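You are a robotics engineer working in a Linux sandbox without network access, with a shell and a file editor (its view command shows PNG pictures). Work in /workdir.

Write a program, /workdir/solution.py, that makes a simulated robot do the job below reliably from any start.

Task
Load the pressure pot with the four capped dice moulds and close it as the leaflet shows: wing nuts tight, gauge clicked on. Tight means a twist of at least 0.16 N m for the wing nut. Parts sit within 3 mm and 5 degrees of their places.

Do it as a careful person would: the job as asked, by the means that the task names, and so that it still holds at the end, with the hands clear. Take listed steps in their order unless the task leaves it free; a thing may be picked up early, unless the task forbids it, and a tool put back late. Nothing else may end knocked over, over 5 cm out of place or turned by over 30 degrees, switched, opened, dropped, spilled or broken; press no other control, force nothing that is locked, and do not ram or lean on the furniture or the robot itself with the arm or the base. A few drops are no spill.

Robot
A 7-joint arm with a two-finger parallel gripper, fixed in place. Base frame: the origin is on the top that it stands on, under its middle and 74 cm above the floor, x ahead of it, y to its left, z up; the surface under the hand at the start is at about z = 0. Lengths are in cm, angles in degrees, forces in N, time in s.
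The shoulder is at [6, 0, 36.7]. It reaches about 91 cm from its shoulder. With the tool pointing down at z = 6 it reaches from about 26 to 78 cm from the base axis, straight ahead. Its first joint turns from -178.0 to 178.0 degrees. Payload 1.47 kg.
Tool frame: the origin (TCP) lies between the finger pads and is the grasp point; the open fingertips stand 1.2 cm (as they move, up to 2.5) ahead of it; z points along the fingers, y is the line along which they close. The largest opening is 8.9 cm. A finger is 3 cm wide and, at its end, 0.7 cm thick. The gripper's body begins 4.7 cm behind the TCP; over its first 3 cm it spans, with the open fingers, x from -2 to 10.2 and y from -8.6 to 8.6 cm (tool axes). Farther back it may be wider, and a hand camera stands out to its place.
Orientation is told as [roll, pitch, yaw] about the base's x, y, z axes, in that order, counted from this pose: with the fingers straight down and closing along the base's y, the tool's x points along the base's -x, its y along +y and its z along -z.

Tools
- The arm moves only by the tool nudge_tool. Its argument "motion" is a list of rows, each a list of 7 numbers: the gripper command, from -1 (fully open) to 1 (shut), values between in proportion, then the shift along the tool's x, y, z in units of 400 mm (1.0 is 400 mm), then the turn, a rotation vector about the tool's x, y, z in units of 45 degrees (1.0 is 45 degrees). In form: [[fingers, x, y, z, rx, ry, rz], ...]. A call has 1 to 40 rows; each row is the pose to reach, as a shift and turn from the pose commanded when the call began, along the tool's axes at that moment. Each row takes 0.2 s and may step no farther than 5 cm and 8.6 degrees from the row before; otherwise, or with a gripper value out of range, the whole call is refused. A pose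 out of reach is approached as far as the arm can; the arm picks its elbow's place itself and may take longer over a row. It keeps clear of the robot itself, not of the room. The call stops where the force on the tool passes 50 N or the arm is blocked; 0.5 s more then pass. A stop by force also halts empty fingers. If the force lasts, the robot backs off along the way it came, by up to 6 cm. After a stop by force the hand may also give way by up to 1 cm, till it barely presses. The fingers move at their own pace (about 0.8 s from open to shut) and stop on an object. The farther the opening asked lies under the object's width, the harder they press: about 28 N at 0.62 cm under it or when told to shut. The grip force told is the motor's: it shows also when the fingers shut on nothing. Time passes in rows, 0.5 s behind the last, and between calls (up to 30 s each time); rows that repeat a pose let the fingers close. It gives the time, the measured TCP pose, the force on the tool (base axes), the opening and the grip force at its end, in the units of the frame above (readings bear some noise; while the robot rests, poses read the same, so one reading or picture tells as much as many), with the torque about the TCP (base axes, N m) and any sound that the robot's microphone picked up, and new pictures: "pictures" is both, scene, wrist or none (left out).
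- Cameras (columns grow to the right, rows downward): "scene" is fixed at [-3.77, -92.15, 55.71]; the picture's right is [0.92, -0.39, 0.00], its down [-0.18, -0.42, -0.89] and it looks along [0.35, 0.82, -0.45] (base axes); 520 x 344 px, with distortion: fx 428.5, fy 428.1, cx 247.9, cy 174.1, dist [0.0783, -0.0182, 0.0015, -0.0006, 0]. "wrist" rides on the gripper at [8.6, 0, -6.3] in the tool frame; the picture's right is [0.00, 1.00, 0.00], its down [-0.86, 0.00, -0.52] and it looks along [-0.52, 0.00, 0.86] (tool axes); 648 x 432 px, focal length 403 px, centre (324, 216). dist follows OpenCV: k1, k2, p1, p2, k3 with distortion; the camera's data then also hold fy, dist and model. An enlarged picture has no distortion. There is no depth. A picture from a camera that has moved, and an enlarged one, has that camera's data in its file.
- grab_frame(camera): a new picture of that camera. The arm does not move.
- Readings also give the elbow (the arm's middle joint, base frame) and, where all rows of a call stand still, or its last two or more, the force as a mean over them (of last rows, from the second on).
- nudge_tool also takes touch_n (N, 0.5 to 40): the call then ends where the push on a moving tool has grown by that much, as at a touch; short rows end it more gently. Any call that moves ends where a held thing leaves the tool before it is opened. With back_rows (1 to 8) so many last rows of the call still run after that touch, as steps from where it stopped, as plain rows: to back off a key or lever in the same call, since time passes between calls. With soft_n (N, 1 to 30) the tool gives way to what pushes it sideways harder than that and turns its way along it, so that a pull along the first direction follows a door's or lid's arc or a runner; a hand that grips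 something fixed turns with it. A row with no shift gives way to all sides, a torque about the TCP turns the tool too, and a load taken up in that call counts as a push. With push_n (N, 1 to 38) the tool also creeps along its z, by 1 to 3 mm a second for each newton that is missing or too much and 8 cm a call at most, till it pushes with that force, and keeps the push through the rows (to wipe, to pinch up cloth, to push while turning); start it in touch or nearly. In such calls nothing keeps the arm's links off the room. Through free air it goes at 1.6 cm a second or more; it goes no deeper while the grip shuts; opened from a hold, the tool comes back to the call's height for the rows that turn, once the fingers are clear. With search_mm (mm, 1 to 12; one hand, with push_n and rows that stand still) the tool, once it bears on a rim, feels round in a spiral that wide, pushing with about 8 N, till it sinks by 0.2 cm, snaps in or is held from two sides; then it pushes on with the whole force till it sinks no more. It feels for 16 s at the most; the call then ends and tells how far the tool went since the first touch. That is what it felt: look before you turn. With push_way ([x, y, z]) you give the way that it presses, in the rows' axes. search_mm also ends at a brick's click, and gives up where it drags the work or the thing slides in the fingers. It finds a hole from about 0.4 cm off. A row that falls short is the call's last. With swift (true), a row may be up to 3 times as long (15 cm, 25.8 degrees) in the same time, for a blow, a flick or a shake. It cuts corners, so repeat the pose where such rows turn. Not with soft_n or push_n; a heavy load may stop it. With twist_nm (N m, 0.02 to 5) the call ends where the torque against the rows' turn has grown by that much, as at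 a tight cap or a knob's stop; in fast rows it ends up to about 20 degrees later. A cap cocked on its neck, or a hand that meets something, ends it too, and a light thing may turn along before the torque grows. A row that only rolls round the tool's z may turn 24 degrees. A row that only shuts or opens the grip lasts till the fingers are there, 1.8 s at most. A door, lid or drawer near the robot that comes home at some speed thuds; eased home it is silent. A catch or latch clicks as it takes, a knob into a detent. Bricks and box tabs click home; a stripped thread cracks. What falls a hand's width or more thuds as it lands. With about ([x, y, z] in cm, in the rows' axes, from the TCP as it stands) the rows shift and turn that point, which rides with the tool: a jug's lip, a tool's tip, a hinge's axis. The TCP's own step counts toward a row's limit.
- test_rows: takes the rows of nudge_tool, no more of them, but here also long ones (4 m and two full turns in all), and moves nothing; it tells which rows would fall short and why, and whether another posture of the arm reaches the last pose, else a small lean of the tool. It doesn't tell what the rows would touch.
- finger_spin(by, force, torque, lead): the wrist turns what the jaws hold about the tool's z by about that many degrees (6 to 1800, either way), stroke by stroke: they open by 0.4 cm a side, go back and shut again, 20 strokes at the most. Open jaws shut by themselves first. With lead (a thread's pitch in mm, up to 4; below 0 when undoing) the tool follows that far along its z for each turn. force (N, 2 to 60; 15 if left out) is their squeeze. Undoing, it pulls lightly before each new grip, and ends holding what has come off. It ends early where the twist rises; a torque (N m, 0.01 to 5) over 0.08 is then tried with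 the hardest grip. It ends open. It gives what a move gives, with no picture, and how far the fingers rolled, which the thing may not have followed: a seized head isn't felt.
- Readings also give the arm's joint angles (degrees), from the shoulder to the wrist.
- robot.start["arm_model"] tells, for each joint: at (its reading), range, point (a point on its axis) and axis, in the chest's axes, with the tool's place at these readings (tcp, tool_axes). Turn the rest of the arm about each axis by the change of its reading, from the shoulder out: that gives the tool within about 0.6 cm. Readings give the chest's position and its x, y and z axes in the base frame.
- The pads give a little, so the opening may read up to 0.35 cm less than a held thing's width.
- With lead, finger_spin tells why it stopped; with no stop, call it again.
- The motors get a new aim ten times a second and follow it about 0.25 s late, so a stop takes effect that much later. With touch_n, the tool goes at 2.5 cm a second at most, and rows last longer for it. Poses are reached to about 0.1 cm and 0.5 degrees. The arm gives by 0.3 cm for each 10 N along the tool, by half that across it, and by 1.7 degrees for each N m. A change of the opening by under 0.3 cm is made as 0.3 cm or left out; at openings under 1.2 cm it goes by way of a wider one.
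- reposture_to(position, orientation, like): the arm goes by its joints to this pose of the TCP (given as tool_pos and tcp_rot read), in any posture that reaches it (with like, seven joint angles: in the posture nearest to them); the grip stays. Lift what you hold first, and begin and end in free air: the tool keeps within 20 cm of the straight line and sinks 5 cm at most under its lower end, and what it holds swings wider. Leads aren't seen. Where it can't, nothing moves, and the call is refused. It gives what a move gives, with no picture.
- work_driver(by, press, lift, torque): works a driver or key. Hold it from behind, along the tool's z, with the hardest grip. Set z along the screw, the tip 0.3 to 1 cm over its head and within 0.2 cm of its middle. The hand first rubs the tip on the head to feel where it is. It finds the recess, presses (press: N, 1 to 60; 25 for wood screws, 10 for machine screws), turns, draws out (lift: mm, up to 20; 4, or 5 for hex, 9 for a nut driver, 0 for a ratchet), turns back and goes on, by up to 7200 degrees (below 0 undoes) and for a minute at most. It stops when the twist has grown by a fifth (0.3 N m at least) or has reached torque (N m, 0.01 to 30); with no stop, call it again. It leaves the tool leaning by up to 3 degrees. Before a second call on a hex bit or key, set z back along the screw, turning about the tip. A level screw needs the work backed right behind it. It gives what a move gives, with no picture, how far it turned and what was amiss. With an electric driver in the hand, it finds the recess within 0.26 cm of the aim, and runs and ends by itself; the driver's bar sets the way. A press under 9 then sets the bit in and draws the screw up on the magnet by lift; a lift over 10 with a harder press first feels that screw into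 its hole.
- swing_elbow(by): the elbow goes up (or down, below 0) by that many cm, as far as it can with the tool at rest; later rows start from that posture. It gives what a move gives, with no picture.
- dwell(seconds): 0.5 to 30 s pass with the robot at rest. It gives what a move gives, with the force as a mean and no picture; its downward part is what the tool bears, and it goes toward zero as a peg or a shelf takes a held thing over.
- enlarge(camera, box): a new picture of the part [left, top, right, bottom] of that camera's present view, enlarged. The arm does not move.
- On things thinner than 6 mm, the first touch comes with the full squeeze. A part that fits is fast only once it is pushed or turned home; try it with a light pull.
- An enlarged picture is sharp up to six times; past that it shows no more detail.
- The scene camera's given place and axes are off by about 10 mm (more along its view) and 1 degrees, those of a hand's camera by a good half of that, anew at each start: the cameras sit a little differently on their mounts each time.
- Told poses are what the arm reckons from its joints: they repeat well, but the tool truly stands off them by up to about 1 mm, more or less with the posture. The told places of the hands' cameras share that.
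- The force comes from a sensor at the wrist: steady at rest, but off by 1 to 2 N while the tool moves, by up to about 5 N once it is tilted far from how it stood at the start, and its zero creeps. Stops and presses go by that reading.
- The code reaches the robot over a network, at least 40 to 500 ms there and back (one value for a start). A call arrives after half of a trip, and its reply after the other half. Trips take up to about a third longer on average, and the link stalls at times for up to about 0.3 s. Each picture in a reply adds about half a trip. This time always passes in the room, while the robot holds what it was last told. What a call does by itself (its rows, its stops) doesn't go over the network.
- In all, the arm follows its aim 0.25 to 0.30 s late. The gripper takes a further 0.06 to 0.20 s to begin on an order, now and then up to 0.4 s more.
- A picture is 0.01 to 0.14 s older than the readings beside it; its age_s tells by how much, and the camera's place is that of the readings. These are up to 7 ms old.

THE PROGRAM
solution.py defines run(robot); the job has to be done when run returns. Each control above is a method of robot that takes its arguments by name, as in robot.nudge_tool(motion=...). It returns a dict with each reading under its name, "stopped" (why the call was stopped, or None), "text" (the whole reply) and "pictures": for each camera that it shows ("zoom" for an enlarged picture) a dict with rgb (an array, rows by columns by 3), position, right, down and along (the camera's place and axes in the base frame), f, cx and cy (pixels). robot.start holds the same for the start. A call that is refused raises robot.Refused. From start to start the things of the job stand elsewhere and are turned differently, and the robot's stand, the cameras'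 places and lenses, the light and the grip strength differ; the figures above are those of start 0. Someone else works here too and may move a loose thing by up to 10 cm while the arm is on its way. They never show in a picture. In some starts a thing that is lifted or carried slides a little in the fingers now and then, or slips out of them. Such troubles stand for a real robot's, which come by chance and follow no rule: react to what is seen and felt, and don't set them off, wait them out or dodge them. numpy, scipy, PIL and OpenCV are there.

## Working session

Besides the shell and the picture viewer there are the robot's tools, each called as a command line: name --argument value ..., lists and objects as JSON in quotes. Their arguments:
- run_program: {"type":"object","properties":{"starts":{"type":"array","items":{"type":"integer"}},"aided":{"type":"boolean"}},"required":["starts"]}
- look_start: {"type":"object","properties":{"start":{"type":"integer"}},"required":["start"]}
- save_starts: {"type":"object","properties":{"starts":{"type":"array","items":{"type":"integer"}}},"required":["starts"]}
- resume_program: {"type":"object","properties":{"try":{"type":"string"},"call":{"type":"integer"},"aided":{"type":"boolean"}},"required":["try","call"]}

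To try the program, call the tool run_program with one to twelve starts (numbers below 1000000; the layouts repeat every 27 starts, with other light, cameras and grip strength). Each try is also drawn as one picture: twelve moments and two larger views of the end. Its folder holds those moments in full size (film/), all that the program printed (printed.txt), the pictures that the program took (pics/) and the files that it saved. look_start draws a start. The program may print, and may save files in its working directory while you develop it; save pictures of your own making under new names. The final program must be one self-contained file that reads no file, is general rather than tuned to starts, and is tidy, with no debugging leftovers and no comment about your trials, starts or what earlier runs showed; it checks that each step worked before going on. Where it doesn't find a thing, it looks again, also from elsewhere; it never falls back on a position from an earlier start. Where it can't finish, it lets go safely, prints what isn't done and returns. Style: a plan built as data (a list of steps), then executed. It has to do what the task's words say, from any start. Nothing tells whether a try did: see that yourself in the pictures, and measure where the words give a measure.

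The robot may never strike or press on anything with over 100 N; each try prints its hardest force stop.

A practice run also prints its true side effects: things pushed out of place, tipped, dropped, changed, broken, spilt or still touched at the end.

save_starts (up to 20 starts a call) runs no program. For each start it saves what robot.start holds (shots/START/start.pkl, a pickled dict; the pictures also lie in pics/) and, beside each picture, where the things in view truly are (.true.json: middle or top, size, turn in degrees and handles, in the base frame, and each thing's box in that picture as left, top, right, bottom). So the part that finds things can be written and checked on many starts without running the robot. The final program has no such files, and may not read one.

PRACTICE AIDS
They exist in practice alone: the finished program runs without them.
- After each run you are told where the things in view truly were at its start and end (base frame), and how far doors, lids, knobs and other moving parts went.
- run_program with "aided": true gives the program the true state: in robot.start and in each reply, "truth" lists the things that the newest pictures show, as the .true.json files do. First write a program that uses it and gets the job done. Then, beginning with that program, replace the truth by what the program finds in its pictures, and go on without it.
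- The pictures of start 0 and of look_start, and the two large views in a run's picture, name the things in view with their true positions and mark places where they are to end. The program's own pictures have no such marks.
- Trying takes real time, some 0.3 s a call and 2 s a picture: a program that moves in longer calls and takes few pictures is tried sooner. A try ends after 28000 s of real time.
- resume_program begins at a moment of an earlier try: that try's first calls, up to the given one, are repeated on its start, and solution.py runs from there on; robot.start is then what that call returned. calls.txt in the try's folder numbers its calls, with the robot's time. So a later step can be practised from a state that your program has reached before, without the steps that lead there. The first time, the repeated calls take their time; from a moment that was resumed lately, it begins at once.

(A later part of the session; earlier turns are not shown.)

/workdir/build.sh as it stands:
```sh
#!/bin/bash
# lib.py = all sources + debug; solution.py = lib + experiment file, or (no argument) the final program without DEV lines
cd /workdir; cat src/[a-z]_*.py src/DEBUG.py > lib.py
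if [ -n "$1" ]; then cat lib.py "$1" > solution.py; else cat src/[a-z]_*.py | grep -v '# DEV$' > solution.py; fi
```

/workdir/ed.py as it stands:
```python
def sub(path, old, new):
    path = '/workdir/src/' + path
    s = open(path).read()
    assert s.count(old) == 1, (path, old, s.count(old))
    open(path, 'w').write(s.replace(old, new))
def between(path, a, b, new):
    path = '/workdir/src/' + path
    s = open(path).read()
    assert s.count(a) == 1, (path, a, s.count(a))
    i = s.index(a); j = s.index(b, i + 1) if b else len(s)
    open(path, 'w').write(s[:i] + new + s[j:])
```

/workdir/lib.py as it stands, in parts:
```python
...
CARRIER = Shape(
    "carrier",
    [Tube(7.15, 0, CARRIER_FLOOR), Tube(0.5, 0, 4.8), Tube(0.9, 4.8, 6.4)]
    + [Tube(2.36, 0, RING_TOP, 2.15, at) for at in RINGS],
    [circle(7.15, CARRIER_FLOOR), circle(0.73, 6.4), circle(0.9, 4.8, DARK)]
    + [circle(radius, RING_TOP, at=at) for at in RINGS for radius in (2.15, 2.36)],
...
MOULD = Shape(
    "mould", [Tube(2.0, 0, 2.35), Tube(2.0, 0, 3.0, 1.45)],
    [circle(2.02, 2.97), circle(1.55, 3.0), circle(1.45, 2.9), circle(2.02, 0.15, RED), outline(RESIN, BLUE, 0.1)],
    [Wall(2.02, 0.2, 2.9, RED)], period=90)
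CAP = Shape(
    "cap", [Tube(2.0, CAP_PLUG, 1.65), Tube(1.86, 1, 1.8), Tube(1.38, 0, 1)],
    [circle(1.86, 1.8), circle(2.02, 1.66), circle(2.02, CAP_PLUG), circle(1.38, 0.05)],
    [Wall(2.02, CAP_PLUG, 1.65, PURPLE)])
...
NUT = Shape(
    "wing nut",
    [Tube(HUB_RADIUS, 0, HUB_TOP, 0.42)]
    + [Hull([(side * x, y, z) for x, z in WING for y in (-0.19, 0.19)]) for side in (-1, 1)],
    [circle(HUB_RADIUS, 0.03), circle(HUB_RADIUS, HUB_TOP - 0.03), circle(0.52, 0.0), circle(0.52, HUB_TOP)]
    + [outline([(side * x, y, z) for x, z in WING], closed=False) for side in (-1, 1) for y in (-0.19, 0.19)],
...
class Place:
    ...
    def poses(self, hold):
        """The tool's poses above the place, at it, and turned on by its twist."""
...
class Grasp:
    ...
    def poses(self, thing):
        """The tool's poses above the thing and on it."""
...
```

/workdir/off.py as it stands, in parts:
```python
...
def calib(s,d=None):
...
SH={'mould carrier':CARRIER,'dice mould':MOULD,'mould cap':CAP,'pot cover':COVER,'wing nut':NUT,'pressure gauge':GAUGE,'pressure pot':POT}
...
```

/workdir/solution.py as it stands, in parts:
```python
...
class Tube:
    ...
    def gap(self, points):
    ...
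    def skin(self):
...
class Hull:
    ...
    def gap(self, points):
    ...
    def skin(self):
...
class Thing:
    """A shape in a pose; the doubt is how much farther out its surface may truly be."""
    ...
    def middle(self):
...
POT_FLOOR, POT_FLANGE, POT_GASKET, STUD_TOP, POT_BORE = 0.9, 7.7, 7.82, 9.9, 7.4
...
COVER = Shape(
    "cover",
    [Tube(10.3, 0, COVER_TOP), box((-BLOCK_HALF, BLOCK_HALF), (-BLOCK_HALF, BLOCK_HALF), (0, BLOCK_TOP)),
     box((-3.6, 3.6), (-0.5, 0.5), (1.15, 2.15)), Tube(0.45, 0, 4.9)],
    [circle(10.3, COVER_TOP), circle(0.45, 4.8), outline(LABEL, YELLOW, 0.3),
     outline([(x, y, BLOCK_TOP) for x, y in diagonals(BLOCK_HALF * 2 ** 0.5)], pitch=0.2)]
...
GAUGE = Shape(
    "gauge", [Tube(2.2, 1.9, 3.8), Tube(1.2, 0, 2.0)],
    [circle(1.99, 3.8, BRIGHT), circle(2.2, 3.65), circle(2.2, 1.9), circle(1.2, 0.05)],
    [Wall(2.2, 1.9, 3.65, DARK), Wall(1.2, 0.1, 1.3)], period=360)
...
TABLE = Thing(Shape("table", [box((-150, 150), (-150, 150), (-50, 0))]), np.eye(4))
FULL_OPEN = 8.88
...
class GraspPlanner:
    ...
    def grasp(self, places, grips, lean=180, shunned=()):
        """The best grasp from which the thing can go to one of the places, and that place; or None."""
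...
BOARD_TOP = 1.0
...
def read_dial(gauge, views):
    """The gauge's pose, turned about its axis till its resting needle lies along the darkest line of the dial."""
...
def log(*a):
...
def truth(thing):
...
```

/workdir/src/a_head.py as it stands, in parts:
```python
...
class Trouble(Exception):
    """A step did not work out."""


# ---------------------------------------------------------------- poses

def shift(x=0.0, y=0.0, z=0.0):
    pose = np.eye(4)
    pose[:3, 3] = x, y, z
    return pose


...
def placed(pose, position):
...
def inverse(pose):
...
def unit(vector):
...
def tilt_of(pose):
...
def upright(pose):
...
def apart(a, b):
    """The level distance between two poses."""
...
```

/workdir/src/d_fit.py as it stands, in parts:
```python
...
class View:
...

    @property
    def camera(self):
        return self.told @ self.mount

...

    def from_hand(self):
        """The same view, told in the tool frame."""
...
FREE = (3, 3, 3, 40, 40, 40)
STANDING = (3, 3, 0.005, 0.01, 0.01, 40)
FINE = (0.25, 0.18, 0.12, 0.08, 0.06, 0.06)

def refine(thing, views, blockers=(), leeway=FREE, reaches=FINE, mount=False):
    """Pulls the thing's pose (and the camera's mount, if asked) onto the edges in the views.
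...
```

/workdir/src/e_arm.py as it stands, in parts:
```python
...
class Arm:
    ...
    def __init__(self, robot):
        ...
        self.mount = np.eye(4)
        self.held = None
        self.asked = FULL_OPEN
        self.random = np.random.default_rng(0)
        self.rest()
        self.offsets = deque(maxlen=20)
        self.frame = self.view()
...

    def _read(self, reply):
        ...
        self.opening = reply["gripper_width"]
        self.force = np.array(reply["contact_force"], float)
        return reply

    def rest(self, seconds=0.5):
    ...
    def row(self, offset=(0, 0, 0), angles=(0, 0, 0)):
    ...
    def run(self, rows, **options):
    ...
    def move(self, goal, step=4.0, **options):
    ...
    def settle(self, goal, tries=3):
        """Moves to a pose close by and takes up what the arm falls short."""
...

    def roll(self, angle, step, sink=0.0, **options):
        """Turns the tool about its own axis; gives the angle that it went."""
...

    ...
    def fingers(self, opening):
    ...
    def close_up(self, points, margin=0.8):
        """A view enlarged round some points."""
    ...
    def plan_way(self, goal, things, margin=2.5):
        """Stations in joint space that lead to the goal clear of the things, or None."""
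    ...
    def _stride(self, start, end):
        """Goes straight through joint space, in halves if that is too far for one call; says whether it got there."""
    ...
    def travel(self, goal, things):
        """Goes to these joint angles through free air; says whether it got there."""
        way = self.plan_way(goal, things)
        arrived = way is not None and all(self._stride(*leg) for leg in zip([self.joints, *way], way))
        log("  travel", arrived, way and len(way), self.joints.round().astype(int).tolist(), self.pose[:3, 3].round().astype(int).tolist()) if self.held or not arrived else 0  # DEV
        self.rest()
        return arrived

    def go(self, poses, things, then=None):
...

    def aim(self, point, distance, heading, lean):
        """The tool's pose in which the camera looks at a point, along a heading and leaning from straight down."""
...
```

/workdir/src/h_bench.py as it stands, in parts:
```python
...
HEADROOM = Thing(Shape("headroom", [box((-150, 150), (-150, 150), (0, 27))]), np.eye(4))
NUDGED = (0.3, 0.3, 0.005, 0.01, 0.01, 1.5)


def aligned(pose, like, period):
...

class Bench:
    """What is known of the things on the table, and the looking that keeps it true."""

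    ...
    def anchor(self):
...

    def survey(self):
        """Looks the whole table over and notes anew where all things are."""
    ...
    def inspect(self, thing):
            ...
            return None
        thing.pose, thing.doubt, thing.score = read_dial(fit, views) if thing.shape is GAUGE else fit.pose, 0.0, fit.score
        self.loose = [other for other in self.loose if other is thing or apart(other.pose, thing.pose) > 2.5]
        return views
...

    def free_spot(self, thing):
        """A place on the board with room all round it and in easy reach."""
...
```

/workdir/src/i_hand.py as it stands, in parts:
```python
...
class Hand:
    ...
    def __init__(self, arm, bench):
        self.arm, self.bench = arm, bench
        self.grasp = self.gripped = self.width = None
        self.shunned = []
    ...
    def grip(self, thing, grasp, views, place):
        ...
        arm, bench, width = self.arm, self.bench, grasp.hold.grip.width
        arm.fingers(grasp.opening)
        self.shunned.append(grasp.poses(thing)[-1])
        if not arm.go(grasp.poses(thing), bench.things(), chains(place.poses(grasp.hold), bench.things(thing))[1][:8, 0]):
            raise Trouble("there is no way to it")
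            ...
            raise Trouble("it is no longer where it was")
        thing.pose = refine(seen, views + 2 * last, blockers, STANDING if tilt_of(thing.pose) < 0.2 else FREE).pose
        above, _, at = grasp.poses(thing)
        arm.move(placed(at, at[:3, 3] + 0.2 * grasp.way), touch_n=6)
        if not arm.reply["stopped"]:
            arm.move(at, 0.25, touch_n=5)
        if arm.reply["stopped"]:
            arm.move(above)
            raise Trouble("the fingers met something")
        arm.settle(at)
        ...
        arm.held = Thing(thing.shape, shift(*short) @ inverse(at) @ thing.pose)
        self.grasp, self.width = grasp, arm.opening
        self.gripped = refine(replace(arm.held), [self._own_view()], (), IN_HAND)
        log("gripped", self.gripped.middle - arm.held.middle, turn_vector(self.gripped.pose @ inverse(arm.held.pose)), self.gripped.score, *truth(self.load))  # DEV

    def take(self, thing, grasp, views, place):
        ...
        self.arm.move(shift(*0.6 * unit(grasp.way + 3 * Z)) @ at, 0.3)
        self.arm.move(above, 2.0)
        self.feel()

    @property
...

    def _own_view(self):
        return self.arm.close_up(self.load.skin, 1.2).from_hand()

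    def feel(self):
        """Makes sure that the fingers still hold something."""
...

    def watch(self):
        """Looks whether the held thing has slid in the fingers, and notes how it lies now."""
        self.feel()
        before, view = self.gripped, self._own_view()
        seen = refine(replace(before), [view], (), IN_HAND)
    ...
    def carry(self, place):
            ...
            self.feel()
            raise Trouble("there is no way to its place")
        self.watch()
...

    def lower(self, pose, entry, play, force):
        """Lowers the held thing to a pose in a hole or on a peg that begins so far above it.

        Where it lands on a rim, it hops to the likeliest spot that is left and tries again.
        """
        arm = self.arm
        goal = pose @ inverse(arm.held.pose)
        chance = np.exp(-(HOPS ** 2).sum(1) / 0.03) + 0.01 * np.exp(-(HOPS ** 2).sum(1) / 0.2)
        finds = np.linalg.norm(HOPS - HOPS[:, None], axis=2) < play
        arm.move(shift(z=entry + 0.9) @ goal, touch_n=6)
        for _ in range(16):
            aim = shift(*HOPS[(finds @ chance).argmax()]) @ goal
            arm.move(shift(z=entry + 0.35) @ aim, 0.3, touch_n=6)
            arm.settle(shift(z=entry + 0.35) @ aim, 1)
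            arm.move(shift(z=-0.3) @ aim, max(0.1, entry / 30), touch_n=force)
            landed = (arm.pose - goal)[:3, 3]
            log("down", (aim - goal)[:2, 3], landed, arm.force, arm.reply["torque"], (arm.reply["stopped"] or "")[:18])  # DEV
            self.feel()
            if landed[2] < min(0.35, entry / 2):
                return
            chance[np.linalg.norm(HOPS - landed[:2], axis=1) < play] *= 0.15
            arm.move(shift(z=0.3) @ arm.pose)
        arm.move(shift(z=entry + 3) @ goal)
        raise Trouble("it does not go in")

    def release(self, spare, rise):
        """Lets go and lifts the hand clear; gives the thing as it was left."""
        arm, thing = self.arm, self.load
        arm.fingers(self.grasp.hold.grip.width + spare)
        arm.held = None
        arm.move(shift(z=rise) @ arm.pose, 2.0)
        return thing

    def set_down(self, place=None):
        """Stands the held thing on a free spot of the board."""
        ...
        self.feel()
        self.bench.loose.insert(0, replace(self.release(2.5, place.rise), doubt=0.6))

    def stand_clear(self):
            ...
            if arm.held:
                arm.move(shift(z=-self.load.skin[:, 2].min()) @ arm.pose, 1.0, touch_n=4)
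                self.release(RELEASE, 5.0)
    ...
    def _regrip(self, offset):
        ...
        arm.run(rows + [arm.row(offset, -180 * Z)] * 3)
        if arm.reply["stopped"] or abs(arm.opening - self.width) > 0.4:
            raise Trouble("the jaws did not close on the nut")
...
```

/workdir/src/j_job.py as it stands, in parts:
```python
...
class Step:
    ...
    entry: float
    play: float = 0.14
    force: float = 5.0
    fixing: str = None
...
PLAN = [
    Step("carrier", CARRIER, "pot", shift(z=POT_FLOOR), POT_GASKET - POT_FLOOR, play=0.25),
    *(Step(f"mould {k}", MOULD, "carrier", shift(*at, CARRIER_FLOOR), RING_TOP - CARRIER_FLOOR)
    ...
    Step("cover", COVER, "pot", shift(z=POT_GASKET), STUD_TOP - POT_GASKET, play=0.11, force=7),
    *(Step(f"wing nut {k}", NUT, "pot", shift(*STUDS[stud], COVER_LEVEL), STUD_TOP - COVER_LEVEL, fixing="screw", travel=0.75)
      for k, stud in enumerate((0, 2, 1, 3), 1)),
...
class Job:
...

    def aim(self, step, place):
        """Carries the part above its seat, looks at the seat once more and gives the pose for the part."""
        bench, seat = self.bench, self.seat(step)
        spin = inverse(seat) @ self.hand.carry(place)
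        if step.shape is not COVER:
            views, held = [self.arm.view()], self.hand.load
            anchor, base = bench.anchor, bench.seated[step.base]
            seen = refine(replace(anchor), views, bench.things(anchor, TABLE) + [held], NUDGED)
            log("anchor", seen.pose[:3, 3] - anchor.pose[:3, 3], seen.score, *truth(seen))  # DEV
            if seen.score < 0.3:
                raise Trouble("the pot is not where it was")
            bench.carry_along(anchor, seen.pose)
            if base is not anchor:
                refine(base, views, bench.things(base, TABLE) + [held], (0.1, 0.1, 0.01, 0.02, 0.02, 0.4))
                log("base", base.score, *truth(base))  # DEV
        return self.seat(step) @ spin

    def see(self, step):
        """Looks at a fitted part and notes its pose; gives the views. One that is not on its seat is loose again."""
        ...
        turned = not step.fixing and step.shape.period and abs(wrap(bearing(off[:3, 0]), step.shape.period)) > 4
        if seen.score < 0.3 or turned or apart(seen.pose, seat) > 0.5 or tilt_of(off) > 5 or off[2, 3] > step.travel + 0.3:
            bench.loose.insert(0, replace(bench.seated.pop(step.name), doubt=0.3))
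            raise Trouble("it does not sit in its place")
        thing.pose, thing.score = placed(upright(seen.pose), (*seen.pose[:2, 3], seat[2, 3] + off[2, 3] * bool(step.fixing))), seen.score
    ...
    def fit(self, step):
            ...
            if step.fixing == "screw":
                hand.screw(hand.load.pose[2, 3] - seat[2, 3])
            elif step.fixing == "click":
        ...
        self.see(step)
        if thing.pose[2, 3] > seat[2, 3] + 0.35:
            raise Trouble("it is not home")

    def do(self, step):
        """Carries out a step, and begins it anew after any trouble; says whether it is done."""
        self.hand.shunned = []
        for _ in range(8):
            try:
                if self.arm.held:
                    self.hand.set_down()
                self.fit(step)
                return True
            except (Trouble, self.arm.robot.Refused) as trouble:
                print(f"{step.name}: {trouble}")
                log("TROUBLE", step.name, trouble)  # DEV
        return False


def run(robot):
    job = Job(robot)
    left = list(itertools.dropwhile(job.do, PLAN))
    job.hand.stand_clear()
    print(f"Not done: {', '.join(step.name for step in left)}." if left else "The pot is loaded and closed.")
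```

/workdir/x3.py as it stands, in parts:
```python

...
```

```bash
cd /workdir && python - <<'EOF'
from ed import *
sub('a_head.py','''    """A step did not work out."""
''','''    """A step did not work out."""


class Slip(Trouble):
    """The held thing has left the fingers; it was last where the load says."""

    def __init__(self, load):
        super().__init__("it has slipped out of the fingers")
        self.load = load
''')
# arm
sub('e_arm.py','''        self.held = None
        self.asked = FULL_OPEN
        self.random = np.random.default_rng(0)
        self.rest()
''','''        self.held = self.width = None
        self.asked = FULL_OPEN
        self.random = np.random.default_rng(0)
        self.rest()
        self.free = self.pose[:3, 3]
''')
sub('e_arm.py','''        self.force = np.array(reply["contact_force"], float)
        return reply
''','''        self.force = np.array(reply.get("mean force") or reply["contact_force"], float)
        if self.held and (self.opening < self.width - 0.3 or "left the tool" in (reply["stopped"] or "")):
            load, self.held = self.load, None
            raise Slip(load)
        return reply

    @property
    def load(self):
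        """The held thing in the base frame."""
        return Thing(self.held.shape, self.pose @ self.held.pose)
''')
sub('e_arm.py','''    def roll(self, angle''','''    def lean(self, depth=0.0):
        """Goes down a little and gives the force at rest there."""
        self.run([self.row(-depth * self.pose[2, :3])] * 4)
        return self.force

    def withdraw(self):
        """Goes straight back to where the tool last was in free air."""
        if np.linalg.norm(self.free - self.pose[:3, 3]) > 0.5:
            self.move(placed(self.pose, self.free), 2.0, touch_n=15)

    def roll(self, angle''')
sub('e_arm.py','''        way = self.plan_way(goal, things)
        arrived = way is not None and all(self._stride(*leg) for leg in zip([self.joints, *way], way))
''','''        way = self.plan_way(goal, things)
        try:
            arrived = way is not None and all(self._stride(*leg) for leg in zip([self.joints, *way], way))
        finally:
            self.free = self.pose[:3, 3]
''')
# hand
sub('i_hand.py','self.grasp = self.gripped = self.width = None','self.grasp = self.gripped = None')
sub('i_hand.py','''        thing.pose = refine(seen, views + 2 * last, blockers, STANDING if tilt_of(thing.pose) < 0.2 else FREE).pose
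''','''        thing.pose = grounded(refine(seen, views + 2 * last, blockers, UPRIGHT if tilt_of(thing.pose) < 0.2 else FREE))
''')
sub('i_hand.py','''        arm.move(placed(at, at[:3, 3] + 0.2 * grasp.way), touch_n=6)''','''        arm.free = above[:3, 3]
        arm.move(placed(at, at[:3, 3] + 0.2 * grasp.way), touch_n=6)''')
sub('i_hand.py','''        if arm.reply["stopped"]:
            arm.move(above)
            raise''','''        if arm.reply["stopped"]:
            raise''')
sub('i_hand.py','''            arm.fingers(grasp.opening)
            arm.move(above)
            raise''','''            arm.fingers(grasp.opening)
            raise''')
sub('i_hand.py','''        self.grasp, self.width = grasp, arm.opening
''','''        self.grasp, arm.width = grasp, arm.opening
''')
sub('i_hand.py','''        self.arm.move(above, 2.0)
        self.feel()
''','''        self.arm.move(above, 2.0)
''')
between('i_hand.py','''    @property
    def load''','''    def watch''','''    def _own_view(self):
        return self.arm.close_up(self.arm.load.skin, 1.2).from_hand()

''')
sub('i_hand.py','''        self.feel()
        before, view''','''        before, view''')
sub('i_hand.py','''            self.feel()
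            raise Trouble("there is no way to its place")''','''            raise Trouble("there is no way to its place")''')
between('i_hand.py','''    def lower(''','''    def release''','''    def lower(self, pose, entry, play, force):
        """Lowers the held thing to a pose in a hole or on a peg that begins so far above it.

        Where it lands on a rim, it hops to the likeliest spot that is left, which lies the way the rim pushes it.
        """
        arm = self.arm
        goal = pose @ inverse(arm.held.pose)
        chance = np.exp(-(HOPS ** 2).sum(1) / 0.03) + 0.01 * np.exp(-(HOPS ** 2).sum(1) / 0.2)
        finds = np.linalg.norm(HOPS - HOPS[:, None], axis=2) < play
        if arm.move(shift(z=entry + 0.9) @ goal, touch_n=6)["stopped"]:
            raise Trouble("something is in its way")
        jams = 0
        for _ in range(16):
            aim = shift(*HOPS[(finds @ chance).argmax()]) @ goal
            arm.move(shift(z=entry + 0.3) @ aim, 0.3, touch_n=6)
            arm.settle(shift(z=entry + 0.3) @ aim, 1)
            still = arm.lean()
            for _ in range(4):
                arm.move(shift(z=-0.3) @ aim, max(0.07, entry / 30), touch_n=force)
                push = arm.lean(0.12) - still
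                landed, aside = (arm.pose - goal)[:3, 3], np.linalg.norm(push[:2])
                log("down", (aim - goal)[:2, 3], landed, push)  # DEV
                if push[2] > 1.5:
                    break
            if landed[2] < min(0.3, entry / 3):
                if aside < 1.5 or jams == 2:
                    return
                jams += 1
            chance[np.linalg.norm(HOPS - landed[:2], axis=1) < play] *= 0.15
            chance *= np.exp(1.5 * unit(HOPS - landed[:2]) @ unit(push[:2]) * min(aside, 2))
            arm.move(shift(z=0.3) @ arm.pose)
        raise Trouble("it does not go in")

''')
sub('i_hand.py','''        arm, thing = self.arm, self.load
        arm.fingers(self.grasp.hold.grip.width + spare)
        arm.held = None
        arm.move(shift(z=rise) @ arm.pose, 2.0)
''','''        arm, thing = self.arm, self.arm.load
        arm.held = None
        arm.fingers(self.grasp.hold.grip.width + spare)
        arm.free = arm.move(shift(z=rise) @ arm.pose, 2.0)["tool_pos"]
''')
sub('i_hand.py','''        arm, thing = self.arm, self.load
        place = place or''','''        arm, thing = self.arm, self.arm.load
        place = place or''')
sub('i_hand.py','''        self.feel()
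        self.bench.loose.insert''','''        self.bench.loose.insert''')
sub('i_hand.py','-self.load.skin[:, 2].min()','-arm.load.skin[:, 2].min()')
sub('i_hand.py','abs(arm.opening - self.width) > 0.4','arm.opening > arm.width + 0.4')
s=open('src/i_hand.py').read().replace('truth(self.load)','truth(self.arm.load)'); open('src/i_hand.py','w').write(s)
# fit
sub('d_fit.py','''STANDING = (3, 3, 0.005, 0.01, 0.01, 40)
''','''UPRIGHT = (3, 3, 0.1, 0.01, 0.01, 40)
STANDING = (3, 3, 0.005, 0.01, 0.01, 40)
''')
sub('h_bench.py','''NUDGED = (0.3, 0.3, 0.005, 0.01, 0.01, 1.5)
''','''NUDGED = (0.3, 0.3, 0.005, 0.01, 0.01, 1.5)
SHIFTED = (0.3, 0.3, 0.002, 0.01, 0.01, 0.02)
''')
sub('h_bench.py','''class Bench:''','''def grounded(thing):
    """The thing's pose, stood square on the board or the table if it nearly stands so."""
    for level in (BOARD_TOP, 0.0):
        if abs(thing.pose[2, 3] - level) < 0.3 and tilt_of(thing.pose) < 3:
            return placed(upright(thing.pose), (*thing.middle[:2], level))
    return thing.pose


class Bench:''')
sub('h_bench.py','''        thing.pose, thing.doubt, thing.score = read_dial(fit, views) if thing.shape is GAUGE else fit.pose, 0.0, fit.score
''','''        thing.pose, thing.doubt, thing.score = grounded(fit), 0.0, fit.score
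        if thing.shape is GAUGE:
            thing.pose = read_dial(thing, views)
''')
sub('h_bench.py','''    def survey(self):''','''    def pot_stands(self, view, *blockers):
        """Whether a view shows the pot where it is known to be."""
        seen = refine(replace(self.anchor), [view], self.things(self.anchor, TABLE) + list(blockers), SHIFTED)
        log("anchor", seen.pose[:3, 3] - self.anchor.pose[:3, 3], seen.score, *truth(seen))  # DEV
        return seen.score > 0.3 and apart(seen.pose, self.anchor.pose) < 0.45

    def survey(self):''')
# job
between('j_job.py','''    def aim(self''','''    def see(self''','''    def aim(self, step, place):
        """Carries the part above its seat, looks at the seat once more and gives the pose for the part."""
        arm, bench, base = self.arm, self.bench, self.bench.seated[step.base]
        pose = self.hand.carry(place)
        if step.shape is COVER:
            return pose
        view = arm.close_up(Thing(step.shape, pose).skin, 1.0)
        seen = refine(replace(base), [view], bench.things(base, TABLE) + [arm.load], SHIFTED, (0.35, *FINE))
        log("base", seen.pose[:3, 3] - base.pose[:3, 3], seen.score, *truth(seen))  # DEV
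        if seen.score > 0.35 and apart(seen.pose, base.pose) < 0.6:
            return seen.pose @ inverse(base.pose) @ pose
        if not bench.pot_stands(arm.view(), arm.load):
            raise Trouble("the pot is not where it was")
        return pose

''')
sub('j_job.py','''            bench.loose.insert(0, replace(bench.seated.pop(step.name), doubt=0.3))
''','''            del bench.seated[step.name]
            bench.loose.insert(0, replace(seen, doubt=0.3))
''')
sub('j_job.py','tilt_of(off) > 5 or off[2, 3] > step.travel + 0.3','tilt_of(off) > 4.5 or off[2, 3] > step.travel + 0.45')
sub('j_job.py','hand.screw(hand.load.pose[2, 3] - seat[2, 3])','hand.screw(self.arm.load.pose[2, 3] - seat[2, 3])')
sub('j_job.py','seat[2, 3] + 0.35:','seat[2, 3] + 0.55:')
sub('j_job.py','''    play: float = 0.14
    force: float = 5.0''','''    play: float = 0.14
    force: float = 2.5''')
sub('j_job.py','POT_GASKET - POT_FLOOR, play=0.25)','POT_GASKET - POT_FLOOR, play=0.25, force=5)')
sub('j_job.py','STUD_TOP - COVER_LEVEL, fixing="screw", travel=0.75)','STUD_TOP - COVER_LEVEL, force=4, fixing="screw", travel=0.75)')
between('j_job.py','''    def do(self''','''def run(robot)''','''    def do(self, step):
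        """Carries out a step, and begins it anew after any trouble; says whether it is done."""
        self.hand.shunned = []
        for attempt in range(8):
            try:
                self.arm.withdraw()
                if self.arm.held:
                    self.hand.set_down()
                if attempt in (3, 6):
                    self.bench.survey()
                self.fit(step)
                return True
            except (Trouble, self.arm.robot.Refused) as trouble:
                print(f"{step.name}: {trouble}")
                log("TROUBLE", step.name, trouble)  # DEV
                if isinstance(trouble, Slip) and step.name not in self.bench.seated:
                    log("SLIP at", trouble.load.middle, tilt_of(trouble.load.pose))  # DEV
                    self.bench.note_fall(trouble.load)
        return False


''')
sub('h_bench.py','''    def free_spot(self''','''    def note_fall(self, thing):
        """Notes that a thing has fallen, onto whatever lies under it."""
        below = thing.middle - np.outer(np.arange(0, thing.middle[2] + 0.2, 0.1), Z)
        gaps = np.min([other.gap(below) for other in self.things()], 0)
        self.loose.insert(0, Thing(thing.shape, placed(upright(thing.pose), below[np.argmax(gaps < 0.05)]), 1.0))

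    def free_spot(self''')
EOF
grep -n "feel\|self.load\|self.width" src/*.py; ./build.sh x3.py; python -m pyflakes solution.py 2>/dev/null | head
```

```text
src/a_head.py:31:        self.load = load
src/e_arm.py:56:        self.held = self.width = None
src/e_arm.py:73:        if self.held and (self.opening < self.width - 0.3 or "left the tool" in (reply["stopped"] or "")):
src/e_arm.py:74:            load, self.held = self.load, None
```

```bash
cd /workdir && python - <<'EOF'
from ed import *
sub('i_hand.py','''        arm.free = above[:3, 3]
''','')
sub('i_hand.py','''        above, _, at = grasp.poses(thing)
        arm.move(placed(at''','''        at = grasp.poses(thing)[-1]
        arm.move(placed(at''')
sub('j_job.py','fixing="screw", travel=0.75','fixing="screw", travel=0.9')
sub('i_hand.py','landed[2] < min(0.3, entry / 3)','landed[2] < 0.1 + min(entry, 1) / 5')
import numpy as np, cv2, time, scipy.fft as F
a=np.random.rand(880,620).astype(np.float32); c=(a+1j*a).astype(np.complex64)
for n in (27,85,111):
    k=np.random.rand(n,n)
    for kk in (k,np.float32(k)):
        t=time.process_time(); cv2.filter2D(a,-1,kk); print(n,kk.dtype,round(time.process_time()-t,3))
t=time.process_time(); K=F.fft2(np.complex64(k),a.shape); t1=time.process_time(); r=F.ifft2(F.fft2(c)*K); print(t1-t,time.process_time()-t1,r.dtype, cv2.getNumThreads())
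EOF
```

```text
27 float64 0.11
27 float32 0.113
85 float64 0.111
85 float32 0.136
111 float64 0.139
111 float32 0.128
0.013342976999999978 0.08948775500000017 complex64 2
```

```bash
cd /workdir && ./build.sh x3.py && cat > t19.py <<'EOF'
from off import *
import lib
lib.log=lambda *a:None
for s in map(int,sys.argv[1:]):
    d=load(s); d={k:d[k] for k in ('cal','survey','truth')}
    d,mount,P,V,S=calib(s,d)
    class A: mount=mount; pass
    b=Bench(A(),{COVER:1,CARRIER:1,MOULD:4,CAP:4,GAUGE:1,NUT:8})
    b.seated['pot']=P
    b._sweep=lambda: list(S); b.looks=lambda *a,**k: list(V[:4]); b.look=lambda *a,**k: None; b.surveys=1
    b.survey()
    T=[x for x in d['truth'] if x['name'] in SH and x['name']!='pressure pot']
    hit=lambda l,x:l.shape is SH[x['name']] and np.linalg.norm(l.middle[:2]-x['centre'][:2])<1.5
    miss=[(x['name'],x['centre']) for x in T if not any(hit(l,x) for l in b.loose)]
    print(s,[(('+' if any(hit(l,x) for x in T) else str(l.middle[:2].round().astype(int).tolist())),round(l.score,2)) for l in b.loose if l.shape is NUT],'missed',miss)
EOF
(python t19.py 0 2 4 5 8 > o1.txt &  python t19.py 10 11 14 15 23 26 > o2.txt; wait); cat o1.txt o2.txt
```

```text
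0 [('+', 0.68), ('+', 0.6), ('+', 0.55), ('+', 0.53), ('[12, -7]', 0.4), ('[13, 20]', 0.4), ('[13, -14]', 0.36), ('[13, -43]', 0.23)] missed []
2 [('+', 0.66), ('+', 0.6), ('+', 0.58), ('+', 0.48), ('[10, 19]', 0.39), ('[9, -12]', 0.31), ('[13, 22]', 0.29), ('[14, 33]', 0.25)] missed []
4 [('+', 0.67), ('+', 0.63), ('+', 0.6), ('+', 0.51), ('[10, 19]', 0.31), ('[9, -12]', 0.3), ('[13, 22]', 0.29), ('[14, 33]', 0.26)] missed []
5 [('[30, 68]', 0.69), ('+', 0.68), ('+', 0.58), ('+', 0.58), ('+', 0.57), ('[13, 21]', 0.43), ('[10, -13]', 0.41), ('[27, 69]', 0.41)] missed []
8 [('+', 0.64), ('[70, 26]', 0.62), ('+', 0.62), ('+', 0.6), ('+', 0.54), ('[71, 21]', 0.39), ('[-14, -33]', 0.27), ('[10, 15]', 0.26)] missed []
10 [('+', 0.69), ('[30, 68]', 0.65), ('+', 0.63), ('+', 0.62), ('+', 0.59), ('[27, 68]', 0.44), ('[13, 18]', 0.42), ('[13, -6]', 0.39)] missed []
11 [('+', 0.59), ('+', 0.58), ('+', 0.55), ('+', 0.53), ('[13, 23]', 0.41), ('[12, -7]', 0.34), ('[11, 20]', 0.3), ('[10, -12]', 0.27)] missed []
14 [('+', 0.64), ('+', 0.63), ('+', 0.56), ('+', 0.5), ('[13, 22]', 0.5), ('[10, -12]', 0.3), ('[14, 33]', 0.26), ('[14, -53]', 0.25)] missed []
15 [('+', 0.66), ('+', 0.6), ('+', 0.6), ('+', 0.59), ('[13, 22]', 0.44), ('[13, -14]', 0.38), ('[12, -7]', 0.28), ('[14, 34]', 0.27)] missed []
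23 [('[30, 68]', 0.68), ('+', 0.66), ('+', 0.63), ('+', 0.59), ('+', 0.58), ('[10, -14]', 0.46), ('[26, 69]', 0.43), ('[13, 20]', 0.39)] missed []
26 [('+', 0.59), ('+', 0.56), ('+', 0.55), ('+', 0.55), ('[13, 21]', 0.43), ('[12, -7]', 0.32), ('[26, -26]', 0.31), ('[14, -24]', 0.27)] missed [('dice mould', [32.1, 68.8, 1.5])]
```

run_program --starts '[2,3,4,5,6,7,8,11]' --aided true

```text
start 2: the program ran to its end; ended at 2514 s after 1251 calls; force stops 0; side effects: none; picture: runs/027_start2/film.png
truly, at the start (base frame, cm): mould carrier middle [22.5, 11.0, 4.2], turned -90.0 degrees; dice mould middle [18.5, 29.5, 2.5], turned 90.0 degrees; mould cap middle [34.0, 32.6, 1.9], turned -169.0 degrees; dice mould middle [18.5, 22.1, 2.5], turned 90.0 degrees; mould cap middle [34.7, 21.4, 1.9], turned 30.0 degrees; dice mould middle [38.5, 39.2, 1.5], turned 150.0 degrees; mould cap middle [45.4, 33.4, 1.9], turned 6.0 degrees; dice mould middle [26.0, 22.1, 2.5], turned 90.0 degrees; mould cap middle [44.8, -19.0, 1.9], turned 81.0 degrees; pot cover middle [39.6, -48.0, 3.5], turned -42.0 degrees; wing nut middle [11.3, -43.9, 1.1], turned -82.0 degrees; wing nut middle [9.3, -30.2, 1.1], turned 137.0 degrees; wing nut middle [15.0, -30.3, 2.1], turned -75.0 degrees; wing nut middle [19.3, -56.6, 0.7], turned -4.0 degrees; pressure gauge middle [43.7, -8.5, 2.9], turned 34.0 degrees; pressure pot middle [26.5, -10.0, 6.0], turned -90.0 degrees
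truly, at the end (base frame, cm): pot cover middle [26.4, -10.0, 11.3], turned -90.0 degrees; wing nut middle [20.1, -3.6, 10.5], turned 118.0 degrees; wing nut middle [22.0, -47.6, 1.8], turned -101.0 degrees; pressure pot middle [26.5, -10.0, 6.0], turned -90.0 degrees; blue carrying board middle [30.0, -10.0, 0.5], turned -90.0 degrees
wing nut 1: it is no longer where it was
wing nut 4: the jaws did not close on it
wing nut 4: there is no way to grasp it
wing nut 4: there is no way to grasp it
wing nut 4: there is no way to grasp it
wing nut 4: there is no way to grasp it
wing nut 4: there is no way to grasp it
wing nut 4: there is no way to grasp it
wing nut 4: there is no way to grasp it
Not done: wing nut 4, gauge.

start 3: the program ran to its end; ended at 2338 s after 1294 calls; force stops 0; side effects: none; picture: runs/027_start3/film.png
truly, at the start (base frame, cm): mould carrier middle [22.5, 11.0, 4.2], turned -90.0 degrees; dice mould middle [18.5, 29.5, 2.5], turned 90.0 degrees; mould cap middle [35.1, 30.5, 1.9], turned -114.0 degrees; dice mould middle [18.5, 22.1, 2.5], turned 90.0 degrees; mould cap middle [37.5, 22.1, 1.9], turned 90.0 degrees; dice mould middle [26.0, 29.5, 2.5], turned 90.0 degrees; mould cap middle [44.1, 27.2, 1.9], turned 67.0 degrees; dice mould middle [29.2, 23.1, 2.5], turned -128.0 degrees; mould cap middle [36.7, 6.1, 1.9], turned -18.0 degrees; pot cover middle [38.4, -50.2, 3.5], turned -38.0 degrees; wing nut middle [19.0, -36.5, 2.1], turned -76.0 degrees; wing nut middle [8.9, -28.8, 1.1], turned 161.0 degrees; wing nut middle [18.2, -50.5, 2.1], turned -30.0 degrees; pressure gauge middle [38.3, -28.8, 2.9], turned -115.0 degrees; teal t-shirt middle [30.7, 56.8, 4.6], its own corners (two of the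 hem, then the upper outer ends) [[31.2, 59.6, 4.6], [21.4, 55.8, 0.1], [29.0, 59.4, 0.1], [38.0, 44.9, 0.1]], the middle of its top edge [29.5, 53.9, 0.7], 12% lying open
truly, at the end (base frame, cm): pot cover middle [26.5, -9.9, 11.3], turned -89.0 degrees; wing nut middle [32.9, -16.2, 10.5], turned -29.0 degrees; wing nut middle [32.7, -3.5, 10.5], turned 18.0 degrees; wing nut middle [20.0, -3.7, 10.5], turned -57.0 degrees; wing nut middle [20.2, -16.4, 10.5], turned -161.0 degrees; pressure gauge middle [26.5, -9.9, 14.3], turned -88.0 degrees; pressure pot middle [26.4, -10.0, 6.0], turned -89.0 degrees; blue carrying board middle [30.0, -10.0, 0.5], turned -90.0 degrees; pot leaflet middle [59.5, -9.5, 13.3], turned -88.0 degrees
mould 4: it does not sit in its place
mould 4: it does not sit in its place
wing nut 1: there is no way to grasp it
wing nut 3: it does not go in
wing nut 4: there is no way to grasp it
wing nut 4: it has slipped out of the fingers
The pot is loaded and closed.

start 4: the program ran to its end; ended at 2101 s after 1226 calls; force stops 0; side effects: none; picture: runs/027_start4/film.png
truly, at the start (base frame, cm): mould carrier middle [22.5, 11.0, 4.2], turned -90.0 degrees; dice mould middle [18.5, 29.5, 2.5], turned 90.0 degrees; mould cap middle [34.4, 26.8, 1.9], turned 126.0 degrees; dice mould middle [18.5, 22.1, 2.5], turned 90.0 degrees; mould cap middle [33.1, 36.5, 0.9], turned 91.0 degrees; dice mould middle [26.0, 29.5, 2.5], turned 90.0 degrees; mould cap middle [40.6, 34.8, 1.5], turned 41.0 degrees; dice mould middle [26.0, 22.1, 2.5], turned 90.0 degrees; mould cap middle [41.6, -16.2, 1.9], turned -30.0 degrees; pot cover middle [39.4, -49.4, 3.5], turned 16.0 degrees; wing nut middle [9.4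, -46.5, 1.1], turned -110.0 degrees; wing nut middle [15.0, -41.2, 2.1], turned -57.0 degrees; wing nut middle [22.4, -50.2, 2.1], turned -84.0 degrees; pressure gauge middle [42.2, -0.9, 2.9], turned -112.0 degrees; pot leaflet middle [59.1, -11.2, 13.3], turned -88.0 degrees; pressure pot middle [26.5, -10.0, 6.0], turned -90.0 degrees
truly, at the end (base frame, cm): pot cover middle [26.5, -9.9, 11.3], turned -90.0 degrees; wing nut middle [20.1, -16.3, 10.5], turned 29.0 degrees; wing nut middle [32.8, -3.6, 10.5], turned -110.0 degrees; wing nut middle [32.8, -16.3, 10.5], turned -107.0 degrees; wing nut middle [20.1, -3.6, 10.5], turned 119.0 degrees; pressure gauge middle [26.5, -9.9, 14.3], turned -91.0 degrees; pressure pot middle [26.5, -9.9, 6.0], turned -90.0 degrees; blue carrying board middle [30.0, -10.0, 0.5], turned -90.0 degrees; pot leaflet middle [59.1, -11.2, 13.3], turned -88.0 degrees
mould 2: there is no way to it
cap 1: it is no longer where it was
The pot is loaded and closed.

start 5: the program ran to its end; ended at 2217 s after 1256 calls; force stops 0; side effects: none; picture: runs/027_start5/film.png
truly, at the start (base frame, cm): mould carrier middle [22.5, 31.0, 4.2], turned -90.0 degrees; dice mould middle [18.5, 49.5, 2.5], turned 90.0 degrees; mould cap middle [33.3, 51.4, 1.9], turned -86.0 degrees; dice mould middle [18.5, 42.1, 2.5], turned 90.0 degrees; mould cap middle [38.2, 37.6, 1.9], turned 148.0 degrees; dice mould middle [26.0, 49.5, 2.5], turned 90.0 degrees; mould cap middle [45.8, 35.4, 1.9], turned -79.0 degrees; dice mould middle [26.0, 42.1, 2.5], turned 90.0 degrees; mould cap middle [33.7, 28.9, 1.9], turned 164.0 degrees; pot cover middle [35.0, -22.5, 3.5], turned -90.0 degrees; wing nut middle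 [8.9, -16.2, 1.1], turned 20.0 degrees; wing nut middle [22.1, -5.2, 2.1], turned -18.0 degrees; wing nut middle [10.1, -27.2, 1.1], turned -144.0 degrees; wing nut middle [17.1, -33.5, 2.1], turned 60.0 degrees; pressure gauge middle [42.6, 4.5, 2.9], turned -160.0 degrees; pressure pot middle [26.5, 10.0, 6.0], turned -90.0 degrees
truly, at the end (base frame, cm): pot cover middle [26.6, 9.9, 11.3], turned -93.0 degrees; wing nut middle [20.5, 16.5, 10.5], turned -62.0 degrees; wing nut middle [33.2, 16.0, 10.5], turned 72.0 degrees; wing nut middle [19.9, 3.8, 10.5], turned 140.0 degrees; wing nut middle [32.6, 3.2, 10.5], turned 67.0 degrees; pressure gauge middle [26.6, 9.9, 14.3], turned -89.0 degrees; pressure pot middle [26.6, 9.9, 6.0], turned -92.0 degrees; blue carrying board middle [30.0, 10.0, 0.5], turned -90.0 degrees; pot leaflet middle [58.5, 10.0, 13.3], turned -90.0 degrees
wing nut 3: it does not go in
The pot is loaded and closed.

start 6: the program ran to its end; ended at 1155 s after 657 calls; force stops 0; side effects: none; picture: runs/027_start6/film.png
truly, at the start (base frame, cm): mould carrier middle [22.5, 11.0, 4.2], turned -90.0 degrees; dice mould middle [18.5, 29.5, 2.5], turned 90.0 degrees; mould cap middle [34.0, 31.7, 1.9], turned -113.0 degrees; dice mould middle [18.5, 22.1, 2.5], turned 90.0 degrees; mould cap middle [34.5, 23.7, 1.9], turned -16.0 degrees; dice mould middle [26.0, 29.5, 2.5], turned 90.0 degrees; mould cap middle [48.5, 20.3, 1.3], turned -3.0 degrees; dice mould middle [26.6, 23.1, 2.5], turned 59.0 degrees; mould cap middle [42.2, -4.3, 1.9], turned 125.0 degrees; pot cover middle [38.9, -49.6, 3.5], turned -150.0 degrees; wing nut middle [15.4, -31.5, 2.1], turned 65.0 degrees; wing nut middle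 [8.2, -37.2, 1.1], turned -104.0 degrees; wing nut middle [8.6, -23.9, 1.1], turned -102.0 degrees; wing nut middle [11.7, -52.1, 1.2], turned -143.0 degrees; pressure gauge middle [27.2, -27.1, 2.9], turned -171.0 degrees; pressure pot middle [26.5, -10.0, 6.0], turned -90.0 degrees
truly, at the end (base frame, cm): mould carrier middle [26.5, -9.8, 5.1], turned 176.0 degrees; dice mould middle [29.8, -6.9, 3.8], turned -4.0 degrees; mould cap middle [23.6, -6.5, 5.6], turned 18.0 degrees; mould cap middle [29.3, -13.3, 5.6], turned -65.0 degrees; mould cap middle [48.5, 20.3, 1.3], turned -3.0 degrees; dice mould middle [23.6, -6.5, 3.8], turned 86.0 degrees; mould cap middle [29.8, -6.9, 5.6], turned 151.0 degrees; pot cover middle [38.9, -49.6, 3.5], turned -150.0 degrees; wing nut middle [15.4, -31.5, 2.1], turned 65.0 degrees; wing nut middle [8.2, -37.2, 1.1], turned -104.0 degrees; wing nut middle [8.6, -23.9, 1.1], turned -102.0 degrees; wing nut middle [11.7, -52.1, 1.2], turned -143.0 degrees; pressure gauge middle [27.2, -27.1, 2.9], turned -171.0 degrees; pot leaflet middle [58.5, -10.0, 13.3], turned -90.0 degrees; blue carrying board middle [30.0, -10.0, 0.5], turned -90.0 degrees; pressure pot middle [26.5, -10.0, 6.0], turned -90.0 degrees
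cap 4: there is no way to grasp it
cap 4: there is no way to grasp it
cap 4: there is no way to grasp it
cap 4: there is no way to grasp it
cap 4: there is no way to grasp it
cap 4: there is no way to grasp it
cap 4: there is no way to grasp it
cap 4: there is no way to grasp it
Not done: cap 4, cover, wing nut 1, wing nut 2, wing nut 3, wing nut 4, gauge.

start 7: the program ran to its end; ended at 3171 s after 1524 calls; force stops 0; side effects: none; picture: runs/027_start7/film.png
truly, at the start (base frame, cm): mould carrier middle [22.5, 21.0, 4.2], turned -90.0 degrees; dice mould middle [18.5, 39.5, 2.5], turned 90.0 degrees; mould cap middle [35.7, 33.8, 1.9], turned -170.0 degrees; dice mould middle [18.5, 32.1, 2.5], turned 90.0 degrees; mould cap middle [32.1, 39.5, 1.9], turned 87.0 degrees; dice mould middle [35.5, 48.5, 1.5], turned -35.0 degrees; mould cap middle [46.8, 39.2, 1.9], turned -112.0 degrees; dice mould middle [26.9, 33.4, 2.5], turned 176.0 degrees; mould cap middle [41.9, 11.0, 1.9], turned 138.0 degrees; pot cover middle [36.4, -40.9, 3.5], turned 96.0 degrees; wing nut middle [23.7, -18.9, 2.1], turned 57.0 degrees; wing nut middle [11.2, -30.9, 1.1], turned 167.0 degrees; wing nut middle [10.9, -18.7, 1.1], turned -156.0 degrees; wing nut middle [37.9, -25.2, 2.1], turned 163.0 degrees; pressure gauge middle [35.1, -16.4, 2.9], turned 52.0 degrees; pot leaflet middle [58.5, -1.7, 13.3], turned -90.0 degrees
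truly, at the end (base frame, cm): pot cover middle [26.4, 0.2, 11.3], turned -89.0 degrees; wing nut middle [19.9, 6.4, 10.5], turned -118.0 degrees; wing nut middle [18.2, -33.4, 1.8], turned -80.0 degrees; wing nut middle [32.9, -6.1, 10.5], turned -34.0 degrees; pressure gauge middle [35.1, -16.4, 2.9], turned 52.0 degrees; pressure pot middle [26.4, 0.1, 6.0], turned -89.0 degrees; blue carrying board middle [30.0, 0.0, 0.5], turned -90.0 degrees
mould 1: it does not sit in its place
mould 4: it is no longer where it was
mould 4: it has slipped out of the fingers
mould 4: it is no longer where it was
mould 4: it has slipped out of the fingers
mould 4: it does not sit in its place
cap 1: it is no longer where it was
wing nut 2: it has slipped out of the fingers
wing nut 2: there is no way to grasp it
wing nut 4: there is no way to grasp it
wing nut 4: there is no way to grasp it
wing nut 4: there is no way to grasp it
wing nut 4: there is no way to grasp it
wing nut 4: there is no way to grasp it
wing nut 4: there is no way to grasp it
wing nut 4: there is no way to grasp it
wing nut 4: there is no way to grasp it
Not done: wing nut 4, gauge.

start 8: the program ran to its end; ended at 2131 s after 1128 calls; force stops 0; side effects: none; picture: runs/027_start8/film.png
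truly, at the start (base frame, cm): mould carrier middle [37.8, 6.0, 4.2], turned -135.0 degrees; mould cap middle [63.8, 14.7, 1.1], turned -77.0 degrees; dice mould middle [42.9, 16.7, 2.5], turned 45.0 degrees; mould cap middle [56.3, 3.2, 1.9], turned 45.0 degrees; dice mould middle [53.4, 16.6, 2.5], turned 45.0 degrees; mould cap middle [64.6, -0.8, 1.9], turned 23.0 degrees; dice mould middle [48.2, 11.4, 2.5], turned 45.0 degrees; mould cap middle [44.1, -6.4, 1.9], turned 170.0 degrees; pot cover middle [11.9, -34.1, 3.5], turned 135.0 degrees; wing nut middle [-6.7, -22.2, 1.1], turned -44.0 degrees; wing nut middle [-13.6, -27.7, 1.1], turned -127.0 degrees; wing nut middle [0.2, -22.1, 2.1], turned 5.0 degrees; wing nut middle [-7.6, -36.2, 2.1], turned -144.0 degrees; pressure gauge middle [37.2, -22.8, 2.9], turned 112.0 degrees; pressure pot middle [25.8, -11.7, 6.0], turned -135.0 degrees; pot leaflet middle [47.5, -36.1, 13.3], turned -134.0 degrees
truly, at the end (base frame, cm): pot cover middle [25.8, -11.6, 11.3], turned -135.0 degrees; wing nut middle [25.8, -2.6, 10.5], turned -154.0 degrees; wing nut middle [16.8, -11.6, 10.5], turned 72.0 degrees; wing nut middle [25.9, -20.6, 10.5], turned -96.0 degrees; wing nut middle [34.8, -11.5, 10.5], turned 99.0 degrees; pressure gauge middle [25.8, -11.6, 14.3], turned -132.0 degrees; pressure pot middle [25.8, -11.6, 6.0], turned -135.0 degrees; blue carrying board middle [28.3, -14.1, 0.5], turned -135.0 degrees; pot leaflet middle [47.5, -36.1, 13.3], turned -134.0 degrees
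carrier: it is no longer where it was
gauge: it has not snapped in
The pot is loaded and closed.

start 11: the program ran to its end; ended at 1934 s after 1079 calls; force stops 0; side effects: none; picture: runs/027_start11/film.png
truly, at the start (base frame, cm): mould carrier middle [22.5, 11.0, 4.2], turned -90.0 degrees; mould cap middle [33.5, 38.4, 0.9], turned -170.0 degrees; dice mould middle [18.5, 22.1, 2.5], turned 90.0 degrees; mould cap middle [37.5, 22.1, 1.9], turned 90.0 degrees; dice mould middle [38.9, 31.6, 2.5], turned 82.0 degrees; mould cap middle [44.4, 24.7, 1.9], turned 47.0 degrees; dice mould middle [30.2, 22.3, 2.5], turned -77.0 degrees; mould cap middle [43.9, 4.8, 1.9], turned 178.0 degrees; pot cover middle [35.0, -42.5, 3.5], turned -90.0 degrees; wing nut middle [9.1, -29.9, 1.1], turned 99.0 degrees; wing nut middle [8.9, -46.8, 1.1], turned -85.0 degrees; wing nut middle [19.0, -24.1, 2.1], turned 14.0 degrees; wing nut middle [12.7, -54.5, 1.5], turned -104.0 degrees; pressure gauge middle [41.6, -12.9, 2.9], turned -101.0 degrees; pressure pot middle [26.5, -10.0, 6.0], turned -90.0 degrees; pot leaflet middle [58.8, -10.2, 13.3], turned -89.0 degrees
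truly, at the end (base frame, cm): pot cover middle [26.4, -9.9, 11.3], turned -90.0 degrees; wing nut middle [20.1, -3.6, 10.5], turned 117.0 degrees; wing nut middle [20.1, -16.3, 10.5], turned -120.0 degrees; wing nut middle [32.8, -16.3, 10.5], turned -15.0 degrees; wing nut middle [32.8, -3.6, 10.5], turned 49.0 degrees; pressure gauge middle [26.4, -9.9, 14.3], turned -88.0 degrees; pressure pot middle [26.4, -10.0, 6.0], turned -90.0 degrees; blue carrying board middle [30.0, -10.0, 0.5], turned -90.0 degrees; pot leaflet middle [58.8, -10.2, 13.3], turned -89.0 degrees
gauge: it has not snapped in
The pot is loaded and closed.
```

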